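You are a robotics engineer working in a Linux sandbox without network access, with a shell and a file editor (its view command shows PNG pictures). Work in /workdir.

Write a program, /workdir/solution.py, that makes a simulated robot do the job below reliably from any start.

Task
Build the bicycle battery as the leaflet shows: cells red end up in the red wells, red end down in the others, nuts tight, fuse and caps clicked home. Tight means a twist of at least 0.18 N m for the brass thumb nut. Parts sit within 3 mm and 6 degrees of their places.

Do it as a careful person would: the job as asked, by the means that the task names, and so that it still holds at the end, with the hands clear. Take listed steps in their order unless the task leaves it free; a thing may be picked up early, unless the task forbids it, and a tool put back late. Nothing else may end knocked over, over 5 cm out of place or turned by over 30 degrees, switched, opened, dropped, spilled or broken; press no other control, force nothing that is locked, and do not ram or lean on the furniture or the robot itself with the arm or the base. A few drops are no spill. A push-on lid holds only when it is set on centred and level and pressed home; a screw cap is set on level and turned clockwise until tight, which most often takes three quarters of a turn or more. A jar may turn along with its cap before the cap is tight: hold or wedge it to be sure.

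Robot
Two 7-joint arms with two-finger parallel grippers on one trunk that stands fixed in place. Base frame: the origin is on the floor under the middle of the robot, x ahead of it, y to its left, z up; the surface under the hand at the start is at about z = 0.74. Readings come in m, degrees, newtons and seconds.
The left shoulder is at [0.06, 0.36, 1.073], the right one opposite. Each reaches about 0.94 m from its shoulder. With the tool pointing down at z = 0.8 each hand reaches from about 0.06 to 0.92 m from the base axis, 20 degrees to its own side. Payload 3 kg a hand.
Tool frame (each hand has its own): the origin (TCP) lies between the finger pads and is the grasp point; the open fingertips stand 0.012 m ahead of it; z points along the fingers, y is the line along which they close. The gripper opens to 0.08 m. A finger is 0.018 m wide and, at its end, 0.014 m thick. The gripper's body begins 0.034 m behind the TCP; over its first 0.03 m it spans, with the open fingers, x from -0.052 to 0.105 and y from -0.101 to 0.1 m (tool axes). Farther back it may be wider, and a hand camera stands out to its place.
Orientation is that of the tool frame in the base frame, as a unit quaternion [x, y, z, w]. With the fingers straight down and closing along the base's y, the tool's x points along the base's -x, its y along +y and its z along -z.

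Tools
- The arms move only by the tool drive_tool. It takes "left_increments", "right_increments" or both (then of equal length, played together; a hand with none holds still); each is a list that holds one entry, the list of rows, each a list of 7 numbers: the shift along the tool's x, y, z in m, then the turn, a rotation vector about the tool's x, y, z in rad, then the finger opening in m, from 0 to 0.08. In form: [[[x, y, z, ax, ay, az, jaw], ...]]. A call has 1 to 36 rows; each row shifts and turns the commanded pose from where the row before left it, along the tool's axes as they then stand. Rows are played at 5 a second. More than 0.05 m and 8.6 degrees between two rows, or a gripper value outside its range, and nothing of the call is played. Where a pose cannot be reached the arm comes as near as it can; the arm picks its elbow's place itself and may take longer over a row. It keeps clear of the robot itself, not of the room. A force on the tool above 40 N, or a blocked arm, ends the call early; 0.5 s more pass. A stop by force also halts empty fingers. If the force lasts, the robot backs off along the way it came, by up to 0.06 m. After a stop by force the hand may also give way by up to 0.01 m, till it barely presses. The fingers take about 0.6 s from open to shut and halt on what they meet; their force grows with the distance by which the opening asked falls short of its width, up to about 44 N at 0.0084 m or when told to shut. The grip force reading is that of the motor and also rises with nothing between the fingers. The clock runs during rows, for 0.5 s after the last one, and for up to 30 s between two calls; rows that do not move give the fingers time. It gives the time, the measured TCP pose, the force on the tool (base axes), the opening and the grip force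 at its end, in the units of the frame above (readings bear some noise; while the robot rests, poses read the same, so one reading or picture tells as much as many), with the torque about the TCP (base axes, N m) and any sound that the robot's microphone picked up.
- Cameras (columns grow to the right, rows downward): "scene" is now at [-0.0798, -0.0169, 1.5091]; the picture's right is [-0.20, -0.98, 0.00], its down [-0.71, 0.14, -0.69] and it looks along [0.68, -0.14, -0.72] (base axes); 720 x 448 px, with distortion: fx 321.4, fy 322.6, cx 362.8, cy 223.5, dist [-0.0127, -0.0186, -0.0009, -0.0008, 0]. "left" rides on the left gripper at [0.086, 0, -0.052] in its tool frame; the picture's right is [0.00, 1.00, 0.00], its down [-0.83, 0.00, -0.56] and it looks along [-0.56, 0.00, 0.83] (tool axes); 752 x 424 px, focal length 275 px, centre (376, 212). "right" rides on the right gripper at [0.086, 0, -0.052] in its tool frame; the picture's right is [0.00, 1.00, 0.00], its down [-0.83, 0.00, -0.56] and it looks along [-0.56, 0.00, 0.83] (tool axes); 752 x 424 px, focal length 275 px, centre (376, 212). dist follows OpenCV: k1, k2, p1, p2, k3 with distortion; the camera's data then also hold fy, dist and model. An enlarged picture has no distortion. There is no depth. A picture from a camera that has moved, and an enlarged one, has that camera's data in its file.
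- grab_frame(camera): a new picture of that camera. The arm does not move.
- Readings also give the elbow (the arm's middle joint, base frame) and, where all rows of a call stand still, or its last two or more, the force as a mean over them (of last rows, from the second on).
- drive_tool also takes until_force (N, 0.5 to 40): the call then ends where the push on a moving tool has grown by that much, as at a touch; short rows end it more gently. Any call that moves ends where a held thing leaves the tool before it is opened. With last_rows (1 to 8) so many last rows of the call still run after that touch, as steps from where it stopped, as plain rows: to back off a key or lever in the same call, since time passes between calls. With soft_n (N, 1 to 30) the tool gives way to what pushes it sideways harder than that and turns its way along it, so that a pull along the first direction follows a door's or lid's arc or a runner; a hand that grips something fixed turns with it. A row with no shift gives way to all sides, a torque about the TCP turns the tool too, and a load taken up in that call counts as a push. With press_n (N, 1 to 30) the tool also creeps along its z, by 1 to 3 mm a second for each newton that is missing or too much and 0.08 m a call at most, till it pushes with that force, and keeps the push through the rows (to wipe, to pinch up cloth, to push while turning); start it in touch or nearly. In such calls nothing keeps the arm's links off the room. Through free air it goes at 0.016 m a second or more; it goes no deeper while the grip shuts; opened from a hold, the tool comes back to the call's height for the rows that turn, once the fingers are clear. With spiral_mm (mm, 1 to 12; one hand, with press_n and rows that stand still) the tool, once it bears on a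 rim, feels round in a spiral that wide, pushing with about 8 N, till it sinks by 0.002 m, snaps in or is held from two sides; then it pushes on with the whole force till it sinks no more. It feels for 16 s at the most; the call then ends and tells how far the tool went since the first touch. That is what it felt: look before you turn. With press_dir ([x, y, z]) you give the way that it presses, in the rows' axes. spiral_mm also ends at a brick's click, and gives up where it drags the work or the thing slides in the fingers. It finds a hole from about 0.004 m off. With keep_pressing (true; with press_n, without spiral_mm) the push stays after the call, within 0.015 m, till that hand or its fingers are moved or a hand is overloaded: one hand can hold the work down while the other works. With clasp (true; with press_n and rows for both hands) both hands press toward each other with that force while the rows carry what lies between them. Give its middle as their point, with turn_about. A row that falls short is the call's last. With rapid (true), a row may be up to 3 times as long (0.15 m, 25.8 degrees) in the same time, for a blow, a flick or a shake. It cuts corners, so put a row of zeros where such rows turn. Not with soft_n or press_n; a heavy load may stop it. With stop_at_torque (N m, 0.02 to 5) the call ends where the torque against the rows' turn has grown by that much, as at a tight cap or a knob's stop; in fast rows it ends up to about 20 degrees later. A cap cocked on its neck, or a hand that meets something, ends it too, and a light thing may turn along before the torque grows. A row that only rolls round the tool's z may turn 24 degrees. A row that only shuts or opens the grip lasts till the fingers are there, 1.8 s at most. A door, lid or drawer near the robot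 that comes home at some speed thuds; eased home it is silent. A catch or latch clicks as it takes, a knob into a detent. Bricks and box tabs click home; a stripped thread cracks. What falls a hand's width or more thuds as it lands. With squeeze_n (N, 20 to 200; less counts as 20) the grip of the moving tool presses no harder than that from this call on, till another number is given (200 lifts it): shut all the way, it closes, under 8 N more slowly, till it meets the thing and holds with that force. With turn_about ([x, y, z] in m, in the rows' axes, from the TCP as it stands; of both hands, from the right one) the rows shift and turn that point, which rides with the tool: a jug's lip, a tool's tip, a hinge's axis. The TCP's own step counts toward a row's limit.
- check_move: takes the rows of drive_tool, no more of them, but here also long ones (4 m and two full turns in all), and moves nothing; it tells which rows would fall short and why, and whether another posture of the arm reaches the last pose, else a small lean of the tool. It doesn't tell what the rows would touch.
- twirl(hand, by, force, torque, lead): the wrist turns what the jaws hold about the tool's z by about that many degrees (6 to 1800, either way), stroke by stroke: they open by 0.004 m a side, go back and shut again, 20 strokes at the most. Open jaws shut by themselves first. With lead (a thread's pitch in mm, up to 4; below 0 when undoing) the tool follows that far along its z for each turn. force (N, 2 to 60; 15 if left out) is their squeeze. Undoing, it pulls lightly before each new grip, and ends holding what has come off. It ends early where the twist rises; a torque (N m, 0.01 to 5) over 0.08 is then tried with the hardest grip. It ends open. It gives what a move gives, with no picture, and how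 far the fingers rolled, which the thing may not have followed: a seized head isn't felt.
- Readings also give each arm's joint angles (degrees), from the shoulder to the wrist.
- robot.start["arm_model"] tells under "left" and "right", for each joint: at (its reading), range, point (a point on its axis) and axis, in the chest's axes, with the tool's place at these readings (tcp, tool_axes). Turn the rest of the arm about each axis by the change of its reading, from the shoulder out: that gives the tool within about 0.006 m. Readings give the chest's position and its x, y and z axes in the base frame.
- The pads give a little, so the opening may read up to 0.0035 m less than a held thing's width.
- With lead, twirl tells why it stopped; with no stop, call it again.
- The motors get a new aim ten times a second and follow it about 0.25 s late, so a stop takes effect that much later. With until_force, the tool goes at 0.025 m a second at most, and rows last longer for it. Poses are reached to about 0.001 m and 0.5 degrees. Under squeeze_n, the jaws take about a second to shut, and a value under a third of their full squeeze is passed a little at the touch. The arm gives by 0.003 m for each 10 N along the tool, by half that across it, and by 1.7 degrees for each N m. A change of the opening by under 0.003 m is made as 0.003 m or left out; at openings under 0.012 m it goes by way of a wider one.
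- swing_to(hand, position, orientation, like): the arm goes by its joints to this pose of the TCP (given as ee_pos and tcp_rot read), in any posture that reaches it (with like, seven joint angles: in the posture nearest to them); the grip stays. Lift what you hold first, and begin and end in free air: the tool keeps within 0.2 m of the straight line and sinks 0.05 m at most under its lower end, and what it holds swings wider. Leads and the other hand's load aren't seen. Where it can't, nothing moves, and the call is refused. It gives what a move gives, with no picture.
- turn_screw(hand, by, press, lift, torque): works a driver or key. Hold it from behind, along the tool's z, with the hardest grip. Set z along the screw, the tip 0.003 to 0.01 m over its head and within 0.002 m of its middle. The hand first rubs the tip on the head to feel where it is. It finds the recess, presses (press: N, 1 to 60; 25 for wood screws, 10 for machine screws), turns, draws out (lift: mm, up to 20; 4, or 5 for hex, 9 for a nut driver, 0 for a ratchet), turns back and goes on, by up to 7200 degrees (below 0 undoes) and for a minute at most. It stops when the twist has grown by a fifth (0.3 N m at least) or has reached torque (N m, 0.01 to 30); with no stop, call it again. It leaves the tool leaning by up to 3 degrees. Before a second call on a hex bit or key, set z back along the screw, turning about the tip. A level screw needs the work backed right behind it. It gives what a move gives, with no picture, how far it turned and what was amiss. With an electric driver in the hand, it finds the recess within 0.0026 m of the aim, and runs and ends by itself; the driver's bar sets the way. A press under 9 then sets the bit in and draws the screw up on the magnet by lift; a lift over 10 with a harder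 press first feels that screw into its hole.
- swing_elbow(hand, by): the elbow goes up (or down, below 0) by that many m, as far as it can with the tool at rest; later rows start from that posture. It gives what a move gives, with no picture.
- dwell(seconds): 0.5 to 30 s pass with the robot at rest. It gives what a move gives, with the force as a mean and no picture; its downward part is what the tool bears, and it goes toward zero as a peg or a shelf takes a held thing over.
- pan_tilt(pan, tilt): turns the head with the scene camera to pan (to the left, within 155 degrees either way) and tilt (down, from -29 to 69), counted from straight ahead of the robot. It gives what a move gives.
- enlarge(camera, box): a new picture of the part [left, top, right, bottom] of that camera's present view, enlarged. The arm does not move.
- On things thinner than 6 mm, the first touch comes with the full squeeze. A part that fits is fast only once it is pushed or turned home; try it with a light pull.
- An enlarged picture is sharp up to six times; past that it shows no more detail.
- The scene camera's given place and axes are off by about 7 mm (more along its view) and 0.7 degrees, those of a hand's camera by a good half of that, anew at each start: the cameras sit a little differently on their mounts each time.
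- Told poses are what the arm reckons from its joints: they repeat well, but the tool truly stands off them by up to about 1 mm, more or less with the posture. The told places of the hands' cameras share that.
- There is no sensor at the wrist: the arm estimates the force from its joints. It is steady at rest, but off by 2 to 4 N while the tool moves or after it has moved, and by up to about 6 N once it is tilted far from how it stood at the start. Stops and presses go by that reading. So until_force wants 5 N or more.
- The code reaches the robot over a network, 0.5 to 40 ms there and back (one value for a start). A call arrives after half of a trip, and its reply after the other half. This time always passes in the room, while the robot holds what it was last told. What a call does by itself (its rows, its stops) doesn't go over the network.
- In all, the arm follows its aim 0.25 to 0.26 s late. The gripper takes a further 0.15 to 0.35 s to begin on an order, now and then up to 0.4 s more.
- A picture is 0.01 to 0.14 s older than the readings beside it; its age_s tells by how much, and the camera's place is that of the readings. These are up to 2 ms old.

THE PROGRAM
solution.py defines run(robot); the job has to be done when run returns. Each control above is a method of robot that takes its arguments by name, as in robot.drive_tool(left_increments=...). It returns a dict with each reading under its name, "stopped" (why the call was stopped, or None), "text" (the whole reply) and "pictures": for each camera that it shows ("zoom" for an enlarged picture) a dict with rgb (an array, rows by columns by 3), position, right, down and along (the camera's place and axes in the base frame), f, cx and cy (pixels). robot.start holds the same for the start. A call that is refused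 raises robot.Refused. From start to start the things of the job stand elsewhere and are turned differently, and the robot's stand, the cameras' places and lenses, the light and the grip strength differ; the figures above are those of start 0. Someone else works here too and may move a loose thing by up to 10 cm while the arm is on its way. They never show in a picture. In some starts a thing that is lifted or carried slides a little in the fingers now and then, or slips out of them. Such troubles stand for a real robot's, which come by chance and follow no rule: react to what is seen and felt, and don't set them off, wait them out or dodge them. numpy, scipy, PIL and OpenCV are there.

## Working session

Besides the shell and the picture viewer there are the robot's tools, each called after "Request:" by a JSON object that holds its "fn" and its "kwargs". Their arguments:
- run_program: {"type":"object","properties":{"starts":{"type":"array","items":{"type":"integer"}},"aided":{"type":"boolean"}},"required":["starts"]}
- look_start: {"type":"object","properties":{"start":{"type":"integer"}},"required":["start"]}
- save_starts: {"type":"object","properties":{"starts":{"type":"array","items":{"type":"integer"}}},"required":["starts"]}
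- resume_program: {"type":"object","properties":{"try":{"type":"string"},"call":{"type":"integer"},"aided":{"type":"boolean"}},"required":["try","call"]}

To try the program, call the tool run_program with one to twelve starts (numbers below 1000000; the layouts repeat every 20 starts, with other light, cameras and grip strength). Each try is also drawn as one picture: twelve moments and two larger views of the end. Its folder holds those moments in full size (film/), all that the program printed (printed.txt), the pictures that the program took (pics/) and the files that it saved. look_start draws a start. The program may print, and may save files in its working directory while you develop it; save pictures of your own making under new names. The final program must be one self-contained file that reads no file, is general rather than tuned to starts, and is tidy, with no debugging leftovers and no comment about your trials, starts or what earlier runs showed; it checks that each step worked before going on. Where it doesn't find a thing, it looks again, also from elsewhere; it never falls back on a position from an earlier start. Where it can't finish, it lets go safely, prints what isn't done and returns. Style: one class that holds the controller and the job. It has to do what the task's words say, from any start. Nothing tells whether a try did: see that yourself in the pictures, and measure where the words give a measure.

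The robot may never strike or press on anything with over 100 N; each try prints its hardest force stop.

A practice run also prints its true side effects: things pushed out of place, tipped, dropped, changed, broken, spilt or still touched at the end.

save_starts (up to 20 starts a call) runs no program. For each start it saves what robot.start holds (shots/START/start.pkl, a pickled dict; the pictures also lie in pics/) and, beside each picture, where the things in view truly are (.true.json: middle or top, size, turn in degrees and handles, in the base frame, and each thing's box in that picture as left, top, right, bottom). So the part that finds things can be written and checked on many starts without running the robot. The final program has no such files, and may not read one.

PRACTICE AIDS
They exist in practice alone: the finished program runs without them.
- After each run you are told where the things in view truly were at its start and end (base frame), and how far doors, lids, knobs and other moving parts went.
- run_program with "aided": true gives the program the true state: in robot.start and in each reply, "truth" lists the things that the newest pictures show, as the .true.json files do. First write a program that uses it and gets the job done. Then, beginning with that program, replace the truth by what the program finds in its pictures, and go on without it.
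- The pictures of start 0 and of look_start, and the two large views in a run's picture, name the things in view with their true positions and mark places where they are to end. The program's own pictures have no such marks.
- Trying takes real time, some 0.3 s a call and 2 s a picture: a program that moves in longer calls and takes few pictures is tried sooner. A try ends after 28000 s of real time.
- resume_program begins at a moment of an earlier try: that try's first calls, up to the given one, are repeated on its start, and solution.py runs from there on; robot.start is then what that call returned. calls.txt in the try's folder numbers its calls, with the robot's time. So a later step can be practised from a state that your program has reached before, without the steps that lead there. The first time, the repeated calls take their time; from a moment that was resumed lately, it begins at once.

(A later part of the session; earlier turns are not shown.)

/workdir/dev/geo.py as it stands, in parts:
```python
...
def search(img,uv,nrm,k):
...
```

Request:
{"fn": "run_program", "kwargs": {"starts": [0]}}

```text
start 0: the program ran to its end; ended at 801 s after 526 calls; force stops 0; side effects: none; picture: runs/016_start0/film.png
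truly, at the start (base frame, m): battery base middle [0.638, -0.197, 0.801], turned -105.0 degrees; lithium cell middle [0.685, 0.04, 0.78], turned -105.0 degrees; lithium cell middle [0.721, 0.173, 0.78], turned -105.0 degrees; lithium cell middle [0.746, 0.071, 0.78], turned -105.0 degrees; lithium cell middle [0.709, 0.129, 0.78], turned -105.0 degrees; lithium cell middle [0.734, 0.027, 0.78], turned -105.0 degrees; lithium cell middle [0.769, 0.16, 0.78], turned -105.0 degrees; lithium cell middle [0.697, 0.084, 0.78], turned -105.0 degrees; lithium cell middle [0.722, -0.017, 0.78], turned -105.0 degrees; lithium cell middle [0.757, 0.116, 0.78], turned -105.0 degrees; lithium cell middle [0.673, -0.004, 0.78], turned -105.0 degrees; cell holder middle [0.473, -0.425, 0.759], turned -13.0 degrees; contact board middle [0.593, -0.453, 0.765], turned -104.0 degrees; battery cover middle [0.766, -0.216, 0.797], turned 70.0 degrees; spacer tube middle [0.599, 0.143, 0.758], turned -121.0 degrees; spacer tube middle [0.449, -0.153, 0.758], turned -1.0 degrees
truly, at the end (base frame, m): battery base middle [0.638, -0.197, 0.801], turned -105.0 degrees; lithium cell middle [0.627, -0.194, 0.783], turned -125.0 degrees; lithium cell middle [0.614, -0.243, 0.783], turned 164.0 degrees; lithium cell middle [0.62, -0.218, 0.783], turned -94.0 degrees; lithium cell middle [0.639, -0.146, 0.783], turned 15.0 degrees; lithium cell middle [0.633, -0.169, 0.783], turned -89.0 degrees; cell holder middle [0.638, -0.197, 0.812], turned 75.0 degrees; contact board middle [0.638, -0.196, 0.826], turned -105.0 degrees; battery cover middle [0.766, -0.147, 0.797], turned 70.0 degrees; spacer tube middle [0.619, -0.268, 0.788], turned -83.0 degrees; spacer tube middle [0.658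, -0.126, 0.788], turned -7.0 degrees; blade fuse middle [0.639, -0.195, 0.839], turned 77.0 degrees; brass thumb nut middle [0.457, 0.054, 0.746], turned -89.0 degrees; brass thumb nut middle [0.533, 0.045, 0.746], turned -81.0 degrees; socket cap middle [0.54, -0.05, 0.747], turned 79.0 degrees; socket cap middle [0.555, -0.103, 0.747], turned 38.0 degrees
   >> ['right hand out of reach, approached as far as the arm can: row 3 (row 3: the arm is stretched; short by 0.015 m and 0.0 degrees)']
      play c465 travel right ok=False {} z=1252.2 err=[-114.02  -24.3    -1.51] rot=[ 0.03 -0.12 -0.11] F=[-0.4, -1.5, 0.9] T=[0.35, 0.12, -0.09] jaw=79.9 None
fuse: the right arm didn't get there
[738s c479] identify 6s missing {'fuse': 1} base (array([ 638.31, -197.24]), -104.9)
      lea52(960,-149) cov62(767,-148) cap97(540,-50) nut95(533,46) nut94(458,54) cap92(555,-103)
      >> ['right hand out of reach, approached as far as the arm can: row 3 (row 3: the arm is stretched; short by 0.015 m and 0.0 degrees)']
      play c480 travel right ok=False {} z=1254.0 err=[-114.92  -23.      0.29] rot=[-0.03 -0.34  0.11] F=[-0.3, -1.3, 0.9] T=[0.29, 0.09, -0.14] jaw=79.9 None
fuse: the right arm didn't get there
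[757s c494] identify 4s missing {'leaflet': 1, 'fuse': 1} base (array([ 638.51, -197.24]), -104.8)
      cov72(767,-148) cap97(540,-50) cap95(555,-103) nut94(457,55) nut94(533,46)
      >> ['right hand out of reach, approached as far as the arm can: row 3 (row 3: the arm is stretched; short by 0.016 m and 0.0 degrees)']
      play c495 travel right ok=False {} z=1253.2 err=[-115.52  -24.4    -0.51] rot=[-0.17  0.24 -0.28] F=[-0.6, -1.7, 1.2] T=[0.34, -0.06, 0.01] jaw=79.9 None
fuse: the right arm didn't get there
[775s c509] identify 4s missing {'fuse': 1} base (array([ 638.3 , -197.12]), -104.9)
      lea52(960,-150) cov74(767,-148) cap97(540,-50) cap95(555,-103) nut94(458,54) nut94(533,46)
      >> ['right hand out of reach, approached as far as the arm can: row 3 (row 3: the arm is stretched; short by 0.016 m and 0.0 degrees)']
      play c510 travel right ok=False {} z=1253.3 err=[-115.22  -24.6    -0.41] rot=[-0.17  0.02  0.19] F=[0.2, -1.4, 0.4] T=[0.33, 0.11, -0.05] jaw=79.9 None
fuse: the right arm didn't get there
[793s c524] identify 4s missing {'fuse': 1} base (array([ 638.21, -197.27]), -104.8)
      lea52(960,-150) cov69(767,-148) cap97(540,-50) nut94(457,54) nut94(533,46) cap92(555,-103)
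      >> ['right hand out of reach, approached as far as the arm can: row 3 (row 3: the arm is stretched; short by 0.017 m and 0.0 degrees)']
      play c525 travel right ok=False {} z=1253.5 err=[-116.22  -23.6    -0.21] rot=[-0.11  0.24 -0.03] F=[-0.2, -1.3, 1.4] T=[0.41, 0.06, -0.05] jaw=79.9 None
fuse: the right arm didn't get there
Not done: 1 x fuse, 1 x cover, 2 x nut, 2 x cap
[801s c526] END real 852s cpu 110s
```

```bash
cd /workdir; wc runs/016_start0/printed.txt; head -75 runs/016_start0/printed.txt | cut -c1-230
```

```text
  327  5126 33840 runs/016_start0/printed.txt
[11s c14] identify 13s missing {} base (array([ 642.01, -194.14]), -105.0)
      lea53(971,-149) boa96(600,-454) hol89(479,-426) cov83(771,-216) red86(701,88) red85(689,43) blu80(726,-14) blu80(677,-2) red76(750,75) red75(762,119) red73(738,30) blu68(726,177) blu67(713,132) blu60(774,164) fus98(556,-280)
[39s c24]    swing right [-27.7, 20.7, 45.7, 117.5, -19.7, 49.3, -71.6] -> [16.5, 14.8, -0.7, 118.0, -0.1, 47.0, -84.8]
      fit#0 calibrate v14 s=0.91 n=2246 d=[-3.74 -4.4  -0.  ] r=[-0.01 -0.   -0.02]
      fit#1 calibrate v14 s=0.91 n=2246 d=[ 0.  0. -0.] r=[-0.01 -0.    0.  ]
      fit#2 calibrate v10 s=0.88 n=532 d=[-0. -0. -0.] r=[ 0.  0. -0.]
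      fit#3 calibrate v11 s=0.90 n=439 d=[0. 0. 0.] r=[ 0. -0.  0.]
      fit#4 calibrate v12 s=0.85 n=409 d=[ 0. -0.  0.] r=[-0.  0.  0.]
      fit#5 calibrate v13 s=0.96 n=420 d=[-0. -0.  0.] r=[-0.  0. -0.]
      fit#6 calibrate v14 s=0.96 n=446 d=[0. 0. 0.] r=[-0. -0.  0.]
      fit#7 calibrate v19 s=0.89 n=2124 d=[-0.21  1.56  0.  ] r=[-0.03  0.02  0.01]
      fit#8 calibrate v19 s=0.89 n=2124 d=[-0. -0.  0.] r=[-0.03  0.02 -0.  ]
      fit#9 calibrate v15 s=0.87 n=530 d=[-0.  0. -0.] r=[-0.  0.  0.]
      fit#10 calibrate v16 s=0.94 n=431 d=[-0.  0. -0.] r=[ 0. -0. -0.]
      fit#11 calibrate v17 s=0.90 n=369 d=[ 0. -0.  0.] r=[-0.  0. -0.]
      fit#12 calibrate v18 s=0.87 n=378 d=[-0. -0.  0.] r=[-0.  0. -0.]
      fit#13 calibrate v19 s=0.85 n=416 d=[ 0.  0. -0.] r=[-0. -0.  0.]
[60s c37] identify 12s missing {} base (array([ 638.03, -196.81]), -105.1)
      lea56(961,-149) boa95(593,-454) hol89(473,-425) cov80(766,-217) red84(686,40) red83(746,72) blu82(674,-4) red80(758,116) blu79(722,-17) red79(698,85) red75(734,28) blu68(710,130) blu65(722,174) blu60(770,161) fus99(551,-280)
[60s c37] calibrated {'left': array([ 0.66,  0.83,  1.22,  0.41, -0.34,  0.09]), 'right': array([-3.36, -3.35, -3.21,  0.2 ,  0.39,  0.2 ])}
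      fit#14 take v20 s=0.84 n=147 d=[-0.36 -0.1   1.7 ] r=[-0.04  0.   -0.  ]
      fit#15 take v21 s=0.80 n=302 d=[-0.06  0.04 -0.02] r=[-0.05 -0.01  0.03]
      play c42 take left ok=True {'until_force': 7} z=815.3 err=[ 0.23 -0.11  0.46] rot=[ 0.23 -0.36 -0.22] F=[-0.4, 1.1, 2.4] T=[-0.18, 0.15, -0.03] jaw=31.0 None
[82s c42] GRASP red cell left at [685.13  40.35 780.44] tilt 0 slant 0 grip [ 0.  0. 69.] q [ 26.  46.   1.  89.  -0.  45. -33.]
      play c43 grasp left ok=True {'squeeze_n': 30} z=815.3 err=[0.  0.1 0. ] rot=[-0.  0. -0.] F=[-0.4, 0.9, 2.4] T=[-0.15, 0.1, -0.04] jaw=20.2 None
      fit#16 grasp v22 s=0.67 n=101 d=[-0.08  0.12  0.19] r=[-0.06 -0.39  0.1 ]
[86s c45] INSERT red cell [  0.  -12.5] cost 2.4 lift 2.3 slant 0 held [0.2  0.26 0.28]
      fit#17 measure_load v23 s=0.93 n=58 d=[-0.4   0.83 -0.  ] r=[-0.42 -0.04  0.  ]
      fit#18 locate_battery v23 s=0.93 n=365 d=[ 0.27 -0.07  0.16] r=[ 0.   -0.01  0.03]
      fit#19 locate_battery v23 s=0.93 n=365 d=[-0.01 -0.    0.06] r=[ 0.   -0.01  0.  ]
      play c52 insert left ok=False {'until_force': 7} z=823.8 err=[ 0.86 -0.55  4.62] rot=[ 0.3   0.03 -0.13] F=[-0.4, -0.3, 0.3] T=[0.1, 0.0, 0.1] jaw=19.9 stopped in row 11 (left hand): the force on the tool changed by as much 
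red cell: it didn't go in
[99s c53] INSERT red cell [  0.  -12.5] cost 2.1 lift 1.9 slant 1 held [0.6  0.14 0.28]
      fit#20 measure_load v24 s=0.64 n=58 d=[-0.61  2.43 -1.8 ] r=[-3.06 -0.25  0.01]
      fit#21 measure_load v24 s=0.53 n=60 d=[-0.25  0.07 -0.53] r=[ 0.56 -0.02 -0.  ]
      fit#22 measure_load v24 s=0.34 n=56 d=[-0.63  2.4   1.2 ] r=[-1.04  0.02  0.  ]
      fit#23 measure_load v24 s=0.46 n=63 d=[ 0.01 -0.15 -2.07] r=[-3.39 -0.12  0.01]
      fit#24 measure_load v24 s=0.16 n=50 d=[-0.05  0.13 -0.38] r=[ 0.1 -0.1 -0. ]
      fit#25 measure_load v24 s=0.95 n=57 d=[-0.27  1.19 -0.25] r=[-1.11 -0.21  0.  ]
      fit#26 locate_battery v24 s=0.92 n=358 d=[-0.15 -0.18 -0.04] r=[ 0. -0. -0.]
      fit#27 locate_battery v24 s=0.92 n=358 d=[ 0.   -0.01 -0.01] r=[ 0. -0. -0.]
      play c62 insert left ok=True {'until_force': 7} z=823.9 err=[ 0.4  -0.15  3.84] rot=[-0.25  0.14  0.37] F=[-0.4, 0.4, 5.4] T=[0.12, 0.26, 0.14] jaw=19.7 None
      fit#28 height_over_seat v25 s=0.93 n=85 d=[0.44 0.6  0.98] r=[-0.14 -0.05 -0.  ]
      fit#29 height_over_seat v25 s=0.65 n=100 d=[0.43 0.74 2.24] r=[-0.03 -0.31  0.  ]
[114s c65] DONE red cell 1 base [ 638.16 -197.07] -105.0
      fit#30 take v26 s=0.85 n=147 d=[-0.27 -0.24  1.42] r=[-0.01 -0.   -0.  ]
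      fit#31 take v27 s=0.82 n=302 d=[0.01 0.04 0.05] r=[-0.03 -0.   -0.  ]
      play c70 take left ok=True {'until_force': 7} z=814.7 err=[-0.49 -0.02 -0.14] rot=[-0.05  0.28 -0.21] F=[0.3, -0.8, 1.0] T=[0.26, 0.15, 0.0] jaw=30.7 None
[121s c70] GRASP red cell left at [733.58  27.34 780.44] tilt 0 slant 0 grip [ 0.  0. 69.] q [ 22.  55.   6.  72.  -6.  54. -45.]
      play c71 grasp left ok=True {'squeeze_n': 30} z=814.9 err=[0.1 0.5 0.2] rot=[ 0.13 -0.39  0.  ] F=[0.2, 0.1, 0.9] T=[0.21, 0.23, 0.12] jaw=19.9 None
      fit#32 grasp v28 s=0.69 n=98 d=[-0.28 -0.02  0.13] r=[ 0.03 -0.21  0.03]
[126s c73] INSERT red cell [-50.  -12.5] cost 2.9 lift 13.9 slant 0 held [-0.48  0.22 -0.06]
      fit#33 measure_load v29 s=0.83 n=53 d=[ 0.52  0.33 -1.04] r=[-2.32  0.05  0.  ]
      fit#34 locate_battery v29 s=0.94 n=279 d=[0.04 0.04 0.03] r=[-0.01 -0.01 -0.03]
      fit#35 locate_battery v29 s=0.96 n=241 d=[-0.04 -0.08 -0.01] r=[-0.    0.    0.02]
      play c82 insert left ok=True {'until_force': 7} z=829.9 err=[-0.21 -0.35 -0.27] rot=[-0.21  0.05  0.21] F=[-0.1, 0.2, 0.5] T=[-0.09, 0.22, 0.06] jaw=19.9 None
      fit#36 height_over_seat v30 s=0.95 n=83 d=[-0.03  0.04  0.41] r=[-0.07 -0.04  0.  ]
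      fit#37 height_over_seat v30 s=0.51 n=97 d=[-0.03  0.02  0.51] r=[-0.09 -0.04 -0.  ]
[143s c85] DONE red cell 2 base [ 638.19 -197.03] -105.1
      fit#38 take v31 s=0.83 n=147 d=[-0.23 -1.58  1.39] r=[-0.    0.01 -0.  ]
      fit#39 take v32 s=0.77 n=302 d=[-0.15 -0.16  0.41] r=[ 0.    0.01 -0.  ]
      play c91 take right ok=True {'until_force': 7} z=814.6 err=[-0.1   0.34 -0.47] rot=[-0.2  -0.53 -0.16] F=[-0.3, -1.1, 0.9] T=[0.19, 0.14, 0.04] jaw=31.2 None
[157s c91] GRASP red cell right at [697.3   83.16 780.67] tilt 0 slant 1 grip [ 0.  0. 69.] q [ 25.  63.  17.  60. -17.  59.  12.]
      play c92 grasp right ok=True {'squeeze_n': 30} z=814.7 err=[ 0.2 -0.1  0.1] rot=[-0.23  0.41  0.03] F=[-0.4, -1.4, 1.2] T=[0.22, 0.12, 0.05] jaw=20.2 None
      fit#40 grasp v33 s=0.59 n=100 d=[ 0.33  0.36 -0.01] r=[ 0.05  0.61 -0.  ]
[161s c94] INSERT red cell [25.  12.5] cost 1.6 lift 14.5 slant 0 held [-0.2  -0.75 -0.36]
      fit#41 measure_load v34 s=0.95 n=59 d=[-1.45 -0.11  0.17] r=[-0.78  0.39 -0.  ]
      fit#42 locate_battery v34 s=0.91 n=418 d=[-0.14 -1.36  0.1 ] r=[ 0.   -0.01  0.  ]
      fit#43 locate_battery v34 s=0.92 n=346 d=[-0.03 -0.04  0.  ] r=[ 0.01 -0.    0.01]
      play c103 insert right ok=True {'until_force': 7} z=831.3 err=[ 0.66 -0.08 -0.14] rot=[-0.22 -0.03  0.02] F=[-0.3, -0.5, -0.3] T=[0.05, 0.15, -0.1] jaw=20.2 None
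      fit#44 height_over_seat v35 s=0.93 n=85 d=[ 0.31 -0.15  0.99] r=[-0.17 -0.16 -0.  ]
      fit#45 height_over_seat v35 s=0.53 n=97 d=[ 0.31 -0.17 -0.32] r=[-0.11 -0.18  0.  ]
[176s c106] DONE red cell 3 base [ 638.06 -198.38] -105.1
      fit#46 take v36 s=0.82 n=125 d=[-0.57 -1.89  1.36] r=[ 0.   -0.02 -0.  ]
      fit#47 take v37 s=0.72 n=268 d=[ 0.12 -0.12  0.06] r=[0.   0.01 0.01]
```

```bash
cd /workdir; cat > dev/br <<'E'
#!/bin/bash
# brief log: one line per step
python3 - "$@" <<'P'
import sys,re,glob
for f in sorted(glob.glob(f'/workdir/runs/{sys.argv[1]}*/printed.txt')):
    print('==',f); line=''
    for l in open(f):
        l=l.rstrip()
        m=re.match(r'\s+fit#(\d+) (\w+) v\d+ s=([\d.]+) n=(\d+) d=\[(.*?)\] r=\[(.*?)\]',l)
        if m:
            d=[float(x) for x in m[5].split()]
            line+=f" {m[2][0].upper()}{m[1]}:{float(m[3])*100:.0f}"+(f"(z{d[2]:.1f})" if m[2][0]=='h' else f"({max(map(abs,d)):.1f})"); continue
        if l.startswith('      play'):
            if 'ok=False' in l: line+=' STOP['+l.split()[2]+' '+re.search(r'z=[\d.]+',l)[0]+']'
            continue
        if l.startswith('      >>'): line+=' '+l.strip()[3:70]; continue
        if 'GRASP' in l: m=re.search(r'GRASP (.*?) (left|right).*tilt (\d+) slant (\d+)',l); line+=f" <{m[2][0]} sl{m[4]}>"; continue
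        if 'INSERT' in l: line+=' <in '+re.search(r'lift \S+',l)[0][5:]+'>'; continue
        if 'swing' in l: line+=' SWING'; continue
        if 'DONE' in l: print(l.split(' base')[0],line); line=''; continue
        if l.startswith('      ') and '(' in l and len(sys.argv)<3: continue
        if line: print('   ',line); line=''
        print(l[:200])
P
E
chmod +x dev/br; dev/br 016 | head -50
```

```text
== /workdir/runs/016_start0/printed.txt
[11s c14] identify 13s missing {} base (array([ 642.01, -194.14]), -105.0)
     SWING C0:91(4.4) C1:91(0.0) C2:88(0.0) C3:90(0.0) C4:85(0.0) C5:96(0.0) C6:96(0.0) C7:89(1.6) C8:89(0.0) C9:87(0.0) C10:94(0.0) C11:90(0.0) C12:87(0.0) C13:85(0.0)
[60s c37] identify 12s missing {} base (array([ 638.03, -196.81]), -105.1)
[60s c37] calibrated {'left': array([ 0.66,  0.83,  1.22,  0.41, -0.34,  0.09]), 'right': array([-3.36, -3.35, -3.21,  0.2 ,  0.39,  0.2 ])}
     T14:84(1.7) T15:80(0.1) <l sl0> G16:67(0.2) <in 2.3> M17:93(0.8) L18:93(0.3) L19:93(0.1) STOP[insert z=823.8]
red cell: it didn't go in
[114s c65] DONE red cell 1  <in 1.9> M20:64(2.4) M21:53(0.5) M22:34(2.4) M23:46(2.1) M24:16(0.4) M25:95(1.2) L26:92(0.2) L27:92(0.0) H28:93(z1.0) H29:65(z2.2)
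[143s c85] DONE red cell 2  T30:85(1.4) T31:82(0.1) <l sl0> G32:69(0.3) <in 13.9> M33:83(1.0) L34:94(0.0) L35:96(0.1) H36:95(z0.4) H37:51(z0.5)
[176s c106] DONE red cell 3  T38:83(1.6) T39:77(0.4) <r sl1> G40:59(0.4) <in 14.5> M41:95(1.4) L42:91(1.4) L43:92(0.0) H44:93(z1.0) H45:53(z-0.3)
[201s c124] DONE red cell 4  T46:82(1.9) T47:72(0.1) <r sl20> G48:70(0.4) <in 16.9> M49:85(1.2) L50:82(0.2) L51:85(0.1) <in 11.9> M52:90(0.3) L53:89(0.2) L54:91(0.1) H55:97(z0.7) H56:52(z-1.7)
[235s c148] DONE red cell 5  T57:82(2.0) T58:58(0.1) <r sl20> G59:61(1.1) <in 16.4> M60:88(2.5) L61:88(0.5) L62:87(0.0) <in 13.8> M63:84(0.8) L64:85(0.3) L65:89(0.1) SWING H66:90(z1.2) H67:58(z-1.9)
[263s c168] DONE blue cell 6  T68:86(1.5) T69:83(1.0) <r sl0> G70:73(0.3) <in 13.5> M71:97(1.0) L72:91(0.1) L73:93(0.0) H74:95(z0.1) H75:49(z-0.6)
[289s c188] DONE blue cell 7  T76:84(1.7) T77:84(0.5) <r sl0> G78:78(0.1) <in 13.9> M79:95(0.6) L80:83(0.3) L81:80(0.0) H82:100(z0.8) H83:59(z-3.3)
[323s c209] DONE blue cell 8  SWING T84:86(1.2) T85:88(0.2) <l sl0> G86:95(0.6) <in 14.1> M87:97(1.1) L88:93(1.3) L89:95(0.1) H90:96(z-0.1) H91:41(z0.2)
[356s c233] DONE blue cell 9  T92:84(0.7) T93:81(0.1) <l sl20> G94:62(0.7) <in 16.8> SWING M95:87(2.3) L96:88(0.4) L97:83(0.1) <in 15.4> M98:86(0.3) L99:84(0.2) L100:82(0.2) H101:97(z0.3) H102:42(z2.2)
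[404s c260] DONE blue cell 10  SWING T103:91(2.0) T104:88(0.5) <r sl20> G105:82(0.5) <in 16.9> SWING M106:67(0.9) L107:85(1.6) L108:87(0.1) SWING H109:98(z0.7) H110:63(z-6.4)
[434s c280] DONE spacer 11  T111:98(1.6) T112:95(0.8) <r sl0> G113:96(0.9) <in 21.7> M114:96(0.2) L115:82(0.2) L116:90(0.1) H117:98(z1.4) H118:21(z1.8)
[457s c296] DONE spacer 12  T119:98(0.9) T120:94(0.7) <r sl0> G121:100(0.6) <in 21.2> M122:97(0.2) L123:86(0.4) L124:82(0.1) H125:96(z0.6) H126:11(z-0.1)
[481s c312] DONE holder 13  T127:85(0.8) T128:83(0.6) <r sl9> G129:92(0.7) <in 6.1> M130:96(1.3) L131:81(0.5) L132:91(0.2) H133:96(z0.4) H134:23(z1.0)
[508s c332] DONE board 14  T135:100(0.4) T136:99(0.2) <r sl0> G137:94(0.5) <in 0.0> M138:97(0.6) L139:85(0.5) L140:86(0.1) STOP[insert z=839.7] H141:99(z0.4) H142:23(z-1.9)
     T143:82(1.1) T144:72(0.4) STOP[take z=761.6]
fuse: the fingers met something
     SWING
[540s c354] identify 5s missing {'cover': 1} base (array([ 638.37, -197.86]), -105.0)
     ['right hand out of reach, approached as far as the arm can: row 3  STOP[travel z=1254.2]
fuse: the right arm didn't get there
[560s c369] identify 6s missing {} base (array([ 638.78, -197.59]), -105.1)
     T145:84(0.9) T146:77(1.1) <r sl20> G147:41(1.7)
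[580s c377] SET DOWN fuse
     T148:95(4.7) T149:68(0.5) <l sl45> G150:92(0.3) <in 3.9> M151:89(0.9) L152:93(1.2) L153:97(0.1) SWING
fuse: it didn't go in
     <in 2.6> M154:97(2.2) L155:56(0.3) L156:31(0.2) SWING STOP[press z=862.8] H157:0(z0.0) H158:0(z0.0)
fuse: it doesn't sit on its seat
     SWING
[675s c432] identify 5s missing {'fuse': 1} base (array([ 638.4 , -197.22]), -104.9)
     ['right hand out of reach, approached as far as the arm can: row 3  STOP[travel z=1253.5]
fuse: the right arm didn't get there
[695s c447] identify 6s missing {'fuse': 1} base (array([ 638.43, -197.37]), -105.0)
     ['right hand out of reach, approached as far as the arm can: row 3  STOP[travel z=1253.9]
fuse: the right arm didn't get there
     SWING
[717s c464] identify 5s missing {'fuse': 1} base (array([ 638.3 , -197.25]), -104.9)
     ['right hand out of reach, approached as far as the arm can: row 3  STOP[travel z=1252.2]
fuse: the right arm didn't get there
[738s c479] identify 6s missing {'fuse': 1} base (array([ 638.31, -197.24]), -104.9)
     ['right hand out of reach, approached as far as the arm can: row 3  STOP[travel z=1254.0]
fuse: the right arm didn't get there
[757s c494] identify 4s missing {'leaflet': 1, 'fuse': 1} base (array([ 638.51, -197.24]), -104.8)
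     ['right hand out of reach, approached as far as the arm can: row 3  STOP[travel z=1253.2]
```

```bash
cd /workdir; ls; wc -l src/*.py dev/*.py; cat src/a_geometry.py src/b_view.py
```

```text
__pycache__
dev
mk
pics
runs
shots
solution.py
src
start0
v
   167 src/a_geometry.py
   117 src/b_view.py
   219 src/c_parts.py
   168 src/c_survey.py
    80 src/d_arm.py
   572 src/e_job.py
    10 dev/ann.py
    37 dev/col.py
    14 dev/crops.py
    54 dev/dry.py
    19 dev/e1.py
    16 dev/e2.py
    32 dev/e3.py
    24 dev/e4.py
    18 dev/e5.py
     9 dev/ed.py
    22 dev/fa.py
    20 dev/fd.py
    64 dev/geo.py
    24 dev/lg.py
    44 dev/lib0.py
    79 dev/log.py
    16 dev/m_base.py
    39 dev/m_parts.py
    12 dev/mont.py
    13 dev/mos.py
    11 dev/paint.py
    58 dev/rd.py
     4 dev/show.py
    33 dev/stats.py
    21 dev/sv.py
    19 dev/why.py
    65 dev/x0.py
    36 dev/x1.py
    23 dev/x2.py
    32 dev/x3.py
    38 dev/x4.py
    28 dev/x5.py
    39 dev/x6.py
  2296 total
"""Builds the bicycle battery as the leaflet shows it.

Lengths are in mm and angles in degrees. A pose is a 4 x 4 matrix. A part's frame lies in the
middle of its underside, with z up and x along its length.
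"""
import math
from collections import Counter, namedtuple
from itertools import islice, product

import cv2
import numpy as np
from scipy.linalg import block_diag
from scipy.spatial.transform import Rotation

# ---------------------------------------------------------------------------------------- poses


def pose(shift=(0, 0, 0), turn=(0, 0, 0)):
    """The pose with this shift and this rotation vector."""
    result = np.eye(4)
    result[:3, :3] = cv2.Rodrigues(np.radians(np.array(turn, float)))[0]
    result[:3, 3] = shift
    return result


def at(x=0.0, y=0.0, z=0.0, yaw=0.0):
    return pose((x, y, z), (0, 0, yaw))


def downward(yaw=0.0, lean=0.0):
    """The tool pointing down; a positive lean raises the camera's side."""
    return at(yaw=yaw) @ pose(turn=(0, 180 + lean, 0))


def inv(frame):
    return np.linalg.inv(frame)


def carry(frame, points):
    return np.asarray(points, float) @ frame[:3, :3].T + frame[:3, 3]


def twist(frame):
    """Shift and rotation vector of a pose, as six numbers."""
    return np.r_[frame[:3, 3], Rotation.from_matrix(frame[:3, :3]).as_rotvec(degrees=True)]


def yaw_of(frame):
    return math.degrees(math.atan2(-frame[0, 1], frame[1, 1]))


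def tilt_of(frame):
    return math.degrees(math.acos(np.clip(frame[2, 2], -1, 1)))


def slant_of(tool):
    """How far a tool leans from pointing straight down."""
    return 180 - tilt_of(tool)


def raised(frame, by):
    return at(z=by) @ frame


def wrap(angle, period=360.0):
    return (angle + period / 2) % period - period / 2


def norm(vector):
    return float(np.linalg.norm(vector))


# --------------------------------------------------------------------------------------- shapes

Prism = namedtuple("Prism", "round x y half_x half_y low high")


def box(length, width, low, high, x=0.0, y=0.0):
    """An upright block; with no height, a rectangle drawn on a face."""
    return Prism(False, x, y, length / 2, width / 2, low, high)


def rod(radius, low, high, x=0.0, y=0.0):
    """An upright cylinder; with no height, a circle drawn on a face."""
    return Prism(True, x, y, radius, radius, low, high)


def ring(radius, z, count=8):
    angles = np.linspace(0, 2 * math.pi, count, endpoint=False)
    return [(radius * math.cos(a), radius * math.sin(a), z) for a in angles]


def grid(xs, ys, zs):
    return list(product(xs, ys, zs))


def border(x, y, z):
    """Points along the sides of a rectangle with these half sizes."""
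    return grid(np.linspace(-x, x, 7)[1:-1], (-y, y), [z]) + grid((-x, x), np.linspace(-y, y, 5)[1:-1], [z])


def placed(shape, frame):
    """A shape that stands upright and unturned at this place."""
    x, y, z = frame[:3, 3]
    return [p._replace(x=p.x + x, y=p.y + y, low=p.low + z, high=p.high + z) for p in shape]


def outline(shape, eye, gap):
    """Points on the edges of a shape, about a gap apart, each with the edge's direction."""
    edges = []

    def line(a, b):
        a, b = np.array(a, float), np.array(b, float)
        count = max(2, round(norm(b - a) / gap))
        share = (np.arange(count)[:, None] + 0.5) / count
        edges.append(np.c_[a + share * (b - a), np.tile((b - a) / norm(b - a), (count, 1))])

    for p in shape:
        if p.round:
            angle = np.linspace(0, 2 * math.pi, max(12, round(7 * p.half_x / gap)), endpoint=False)
            cos, sin, zero = np.cos(angle), np.sin(angle), 0 * angle
            for z in {p.low, p.high}:
                edges.append(np.c_[p.x + p.half_x * cos, p.y + p.half_x * sin, z + zero, -sin, cos, zero])
            away = math.hypot(eye[0] - p.x, eye[1] - p.y)
            facing = math.atan2(eye[1] - p.y, eye[0] - p.x)
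            sides = [facing + s * math.acos(p.half_x / away) for s in (-1, 1) if away > p.half_x]
            corners = [(p.x + p.half_x * math.cos(a), p.y + p.half_x * math.sin(a)) for a in sides]
        else:
            corners = [(p.x + a * p.half_x, p.y + b * p.half_y) for a, b in ((1, 1), (-1, 1), (-1, -1), (1, -1))]
            for z in {p.low, p.high}:
                for i in range(4):
                    line((*corners[i - 1], z), (*corners[i], z))
        if p.high > p.low:
            for corner in corners:
                line((*corner, p.low), (*corner, p.high))
    edges = np.vstack(edges)
    return edges[:, :3], edges[:, 3:]


def corners(frame, shape):
    """The corners of the blocks that enclose a shape's prisms."""
    return carry(frame, [(p.x + a * p.half_x, p.y + b * p.half_y, z)
                         for p in shape for a in (-1, 1) for b in (-1, 1) for z in (p.low, p.high)])


def cut(frame, shape, starts, ends, skin=0.0):
    """For straight lines, the share of the way at which each last leaves a shape; 0 if it misses."""
    starts = carry(inv(frame), starts)
    ray = carry(inv(frame), ends) - starts + 1e-9
    result = np.zeros(len(starts))
    for p in shape:
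        if p.high - p.low <= 2 * skin:
            continue
        start = starts - (p.x, p.y, (p.low + p.high) / 2)
        half = np.array([p.half_x, p.half_y, (p.high - p.low) / 2]) - skin
        a, b = (-half - start) / ray, (half - start) / ray
        enter, leave = np.maximum(np.minimum(a, b).max(1), 0), np.minimum(np.maximum(a, b).min(1), 1)
        if p.round:
            square = (ray[:, :2] ** 2).sum(1)
            middle = -(start[:, :2] * ray[:, :2]).sum(1) / square
            reach = middle ** 2 - ((start[:, :2] ** 2).sum(1) - half[0] ** 2) / square
            reach = np.sqrt(np.maximum(reach, 0))
            enter, leave = np.maximum(enter, middle - reach), np.minimum(leave, middle + reach)
        result = np.maximum(result, np.where(enter < leave, leave, 0))
    return result


# ------------------------------------------------------------------------------------- pictures


class View:
    """A picture of a hand's camera, with the camera's told pose and the hand's state."""

    def __init__(self, picture, hand, tcp, jaw, mount):
        axes = np.array([picture["right"], picture["down"], picture["along"]], float).T
        self.told = pose(1000 * np.array(picture["position"], float))
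        self.told[:3, :3] = Rotation.from_matrix(axes).as_matrix()
        self.rgb = np.asarray(picture["rgb"], np.float32)
        self.f = picture["f"]
        self.centre = np.array([picture["cx"], picture["cy"]]) - 0.5
        self.hand, self.tcp, self.jaw, self.mount = hand, tcp, jaw, mount

    @property
    def camera(self):
        return self.told @ self.mount

    def project(self, points):
        local = carry(inv(self.camera), points)
        return self.f * local[..., :2] / np.maximum(local[..., 2:], 1.0) + self.centre

    def inside(self, pixels, border=4):
        return ((pixels > border) & (pixels < np.array(self.rgb.shape[1::-1]) - 1 - border)).all(-1)

    def sees(self, points, bodies):
        """Which points lie in the picture, hidden neither by the fingers nor by the bodies."""
        free = self.inside(self.project(points))
        for frame, shape in [(self.tcp, fingers(self.jaw, 1.5)), *bodies]:
            free[free] = cut(frame, shape, points[free], self.camera[:3, 3], 0.25) == 0
        return free

    def edges(self, frame, shape, bodies):
        """A shape's visible edge points (its own frame), their pixels and normals in the picture."""
        eye = carry(inv(frame), self.camera[:3, 3])
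        points, along = outline(shape, eye, max(1.0, 9 * norm(eye) / self.f))
        free = self.sees(carry(frame, points), [(frame, shape), *bodies])
        points, along = points[free], along[free]
        pixels = self.project(carry(frame, points))
        along = self.project(carry(frame, points + 0.1 * along)) - pixels
        along /= np.linalg.norm(along, axis=1, keepdims=True) + 1e-9
        return points, pixels, np.c_[along[:, 1], -along[:, 0]]

    def step_near(self, pixels, normals, reach):
        """For each pixel, how far along its normal the nearest strong change of colour lies."""
        steps = np.arange(-reach - 2, reach + 2.01, 0.5)
        along = np.c_[-normals[:, 1], normals[:, 0]]
        grid = (pixels[:, None, None] + steps[None, :, None, None] * normals[:, None, None]
                + np.arange(-2, 3)[None, None, :, None] * along[:, None, None])
        colours = sample(np.sqrt(self.rgb + 8), grid.reshape(len(pixels), -1, 2))
        colours = colours.reshape(len(pixels), len(steps), 5, 3).mean(2)
        change = np.linalg.norm(colours[:, 4:] - colours[:, :-4], axis=2)
        steps = steps[2:-2]
        peak = (change[:, 1:-1] >= change[:, :-2]) & (change[:, 1:-1] > change[:, 2:])
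        merit = peak * np.sqrt(change[:, 1:-1]) * np.exp(-0.5 * (steps[1:-1] / reach) ** 2)
        best, rows = merit.argmax(1) + 1, np.arange(len(pixels))
        before, top, after = (change[rows, best + i] for i in (-1, 0, 1))
        offset = steps[best] + 0.25 * (before - after) / np.minimum(before - 2 * top + after, -1e-6)
        found = peak[rows, best - 1] & (top > 0.55)
        return np.where(found, offset, 0), found


def sample(image, pixels):
    pixels = pixels.astype(np.float32)
    return cv2.remap(image, pixels[..., 0], pixels[..., 1], cv2.INTER_LINEAR, borderMode=cv2.BORDER_REPLICATE)


Fit = namedtuple("Fit", "pose support count")


def fit(views, shape, guess, spread, reach, bodies=(), axes=np.eye(4), mount_spread=None):
    """Lays a shape's edges on those in the views.

    spread: how far the pose may be from the guess (along the x, y, z of axes, and about them).
    reach: how far edges are looked for at first. With mount_spread, the camera's mount is fitted too.
    Gives the pose, the share of the visible edge points that were met, and their number.
    """
    frame, mount = guess, views[0].mount
    turn = axes[:3, :3].T @ guess[:3, :3]
    weight = block_diag(turn, turn, np.eye(6)) / np.r_[spread, mount_spread or [1e-6] * 6][:, None]
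    weight = weight.T @ weight
    support, count = 0.0, 0
    for share in (1, 0.7, 0.45, 0.25, 0.1, 0, 0):
        slopes, offsets, scales, count = [], [], [], 0
        for view in views:
            points, pixels, normals = view.edges(frame, shape, bodies)
            if len(points) == 0:
                continue
            to_camera = inv(view.camera) @ frame
            local = carry(to_camera, points)
            span = max(3.0, round(share * reach * view.f / np.median(local[:, 2])))
            offset, found = view.step_near(pixels, normals, span)
            seen = np.c_[normals, -(normals * local[:, :2]).sum(1) / local[:, 2]] * view.f / local[:, 2:]
            own = seen @ to_camera[:3, :3]
            slope = np.c_[own, np.radians(np.cross(points, own)), -seen, -np.radians(np.cross(local, seen))]
            slopes.append(slope[found])
            offsets.append(offset[found])
            scales.append(np.full(found.sum(), span / 4))
            count += len(points)
        if count < 8:
            return Fit(frame, 0.0, count)
        slope, offset, scale = np.vstack(slopes), np.concatenate(offsets), np.concatenate(scales)
        gone = np.r_[twist(inv(guess) @ frame), twist(inv(mount) @ views[0].mount)]
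        step = np.zeros(12)
        for _ in range(5):
            trust = 0.25 / (scale ** 2 + (offset - slope @ step) ** 2)
            step = np.linalg.solve(slope.T @ (trust[:, None] * slope) + weight,
                                   slope.T @ (trust * offset) - weight @ gone)
        support = float((np.abs(offset - slope @ step) < 1.5).sum() / count)
        frame = frame @ pose(step[:3], step[3:6])
        if mount_spread:
            for view in views:
                view.mount = view.mount @ pose(step[6:9], step[9:])
    return Fit(frame, support, count)
```

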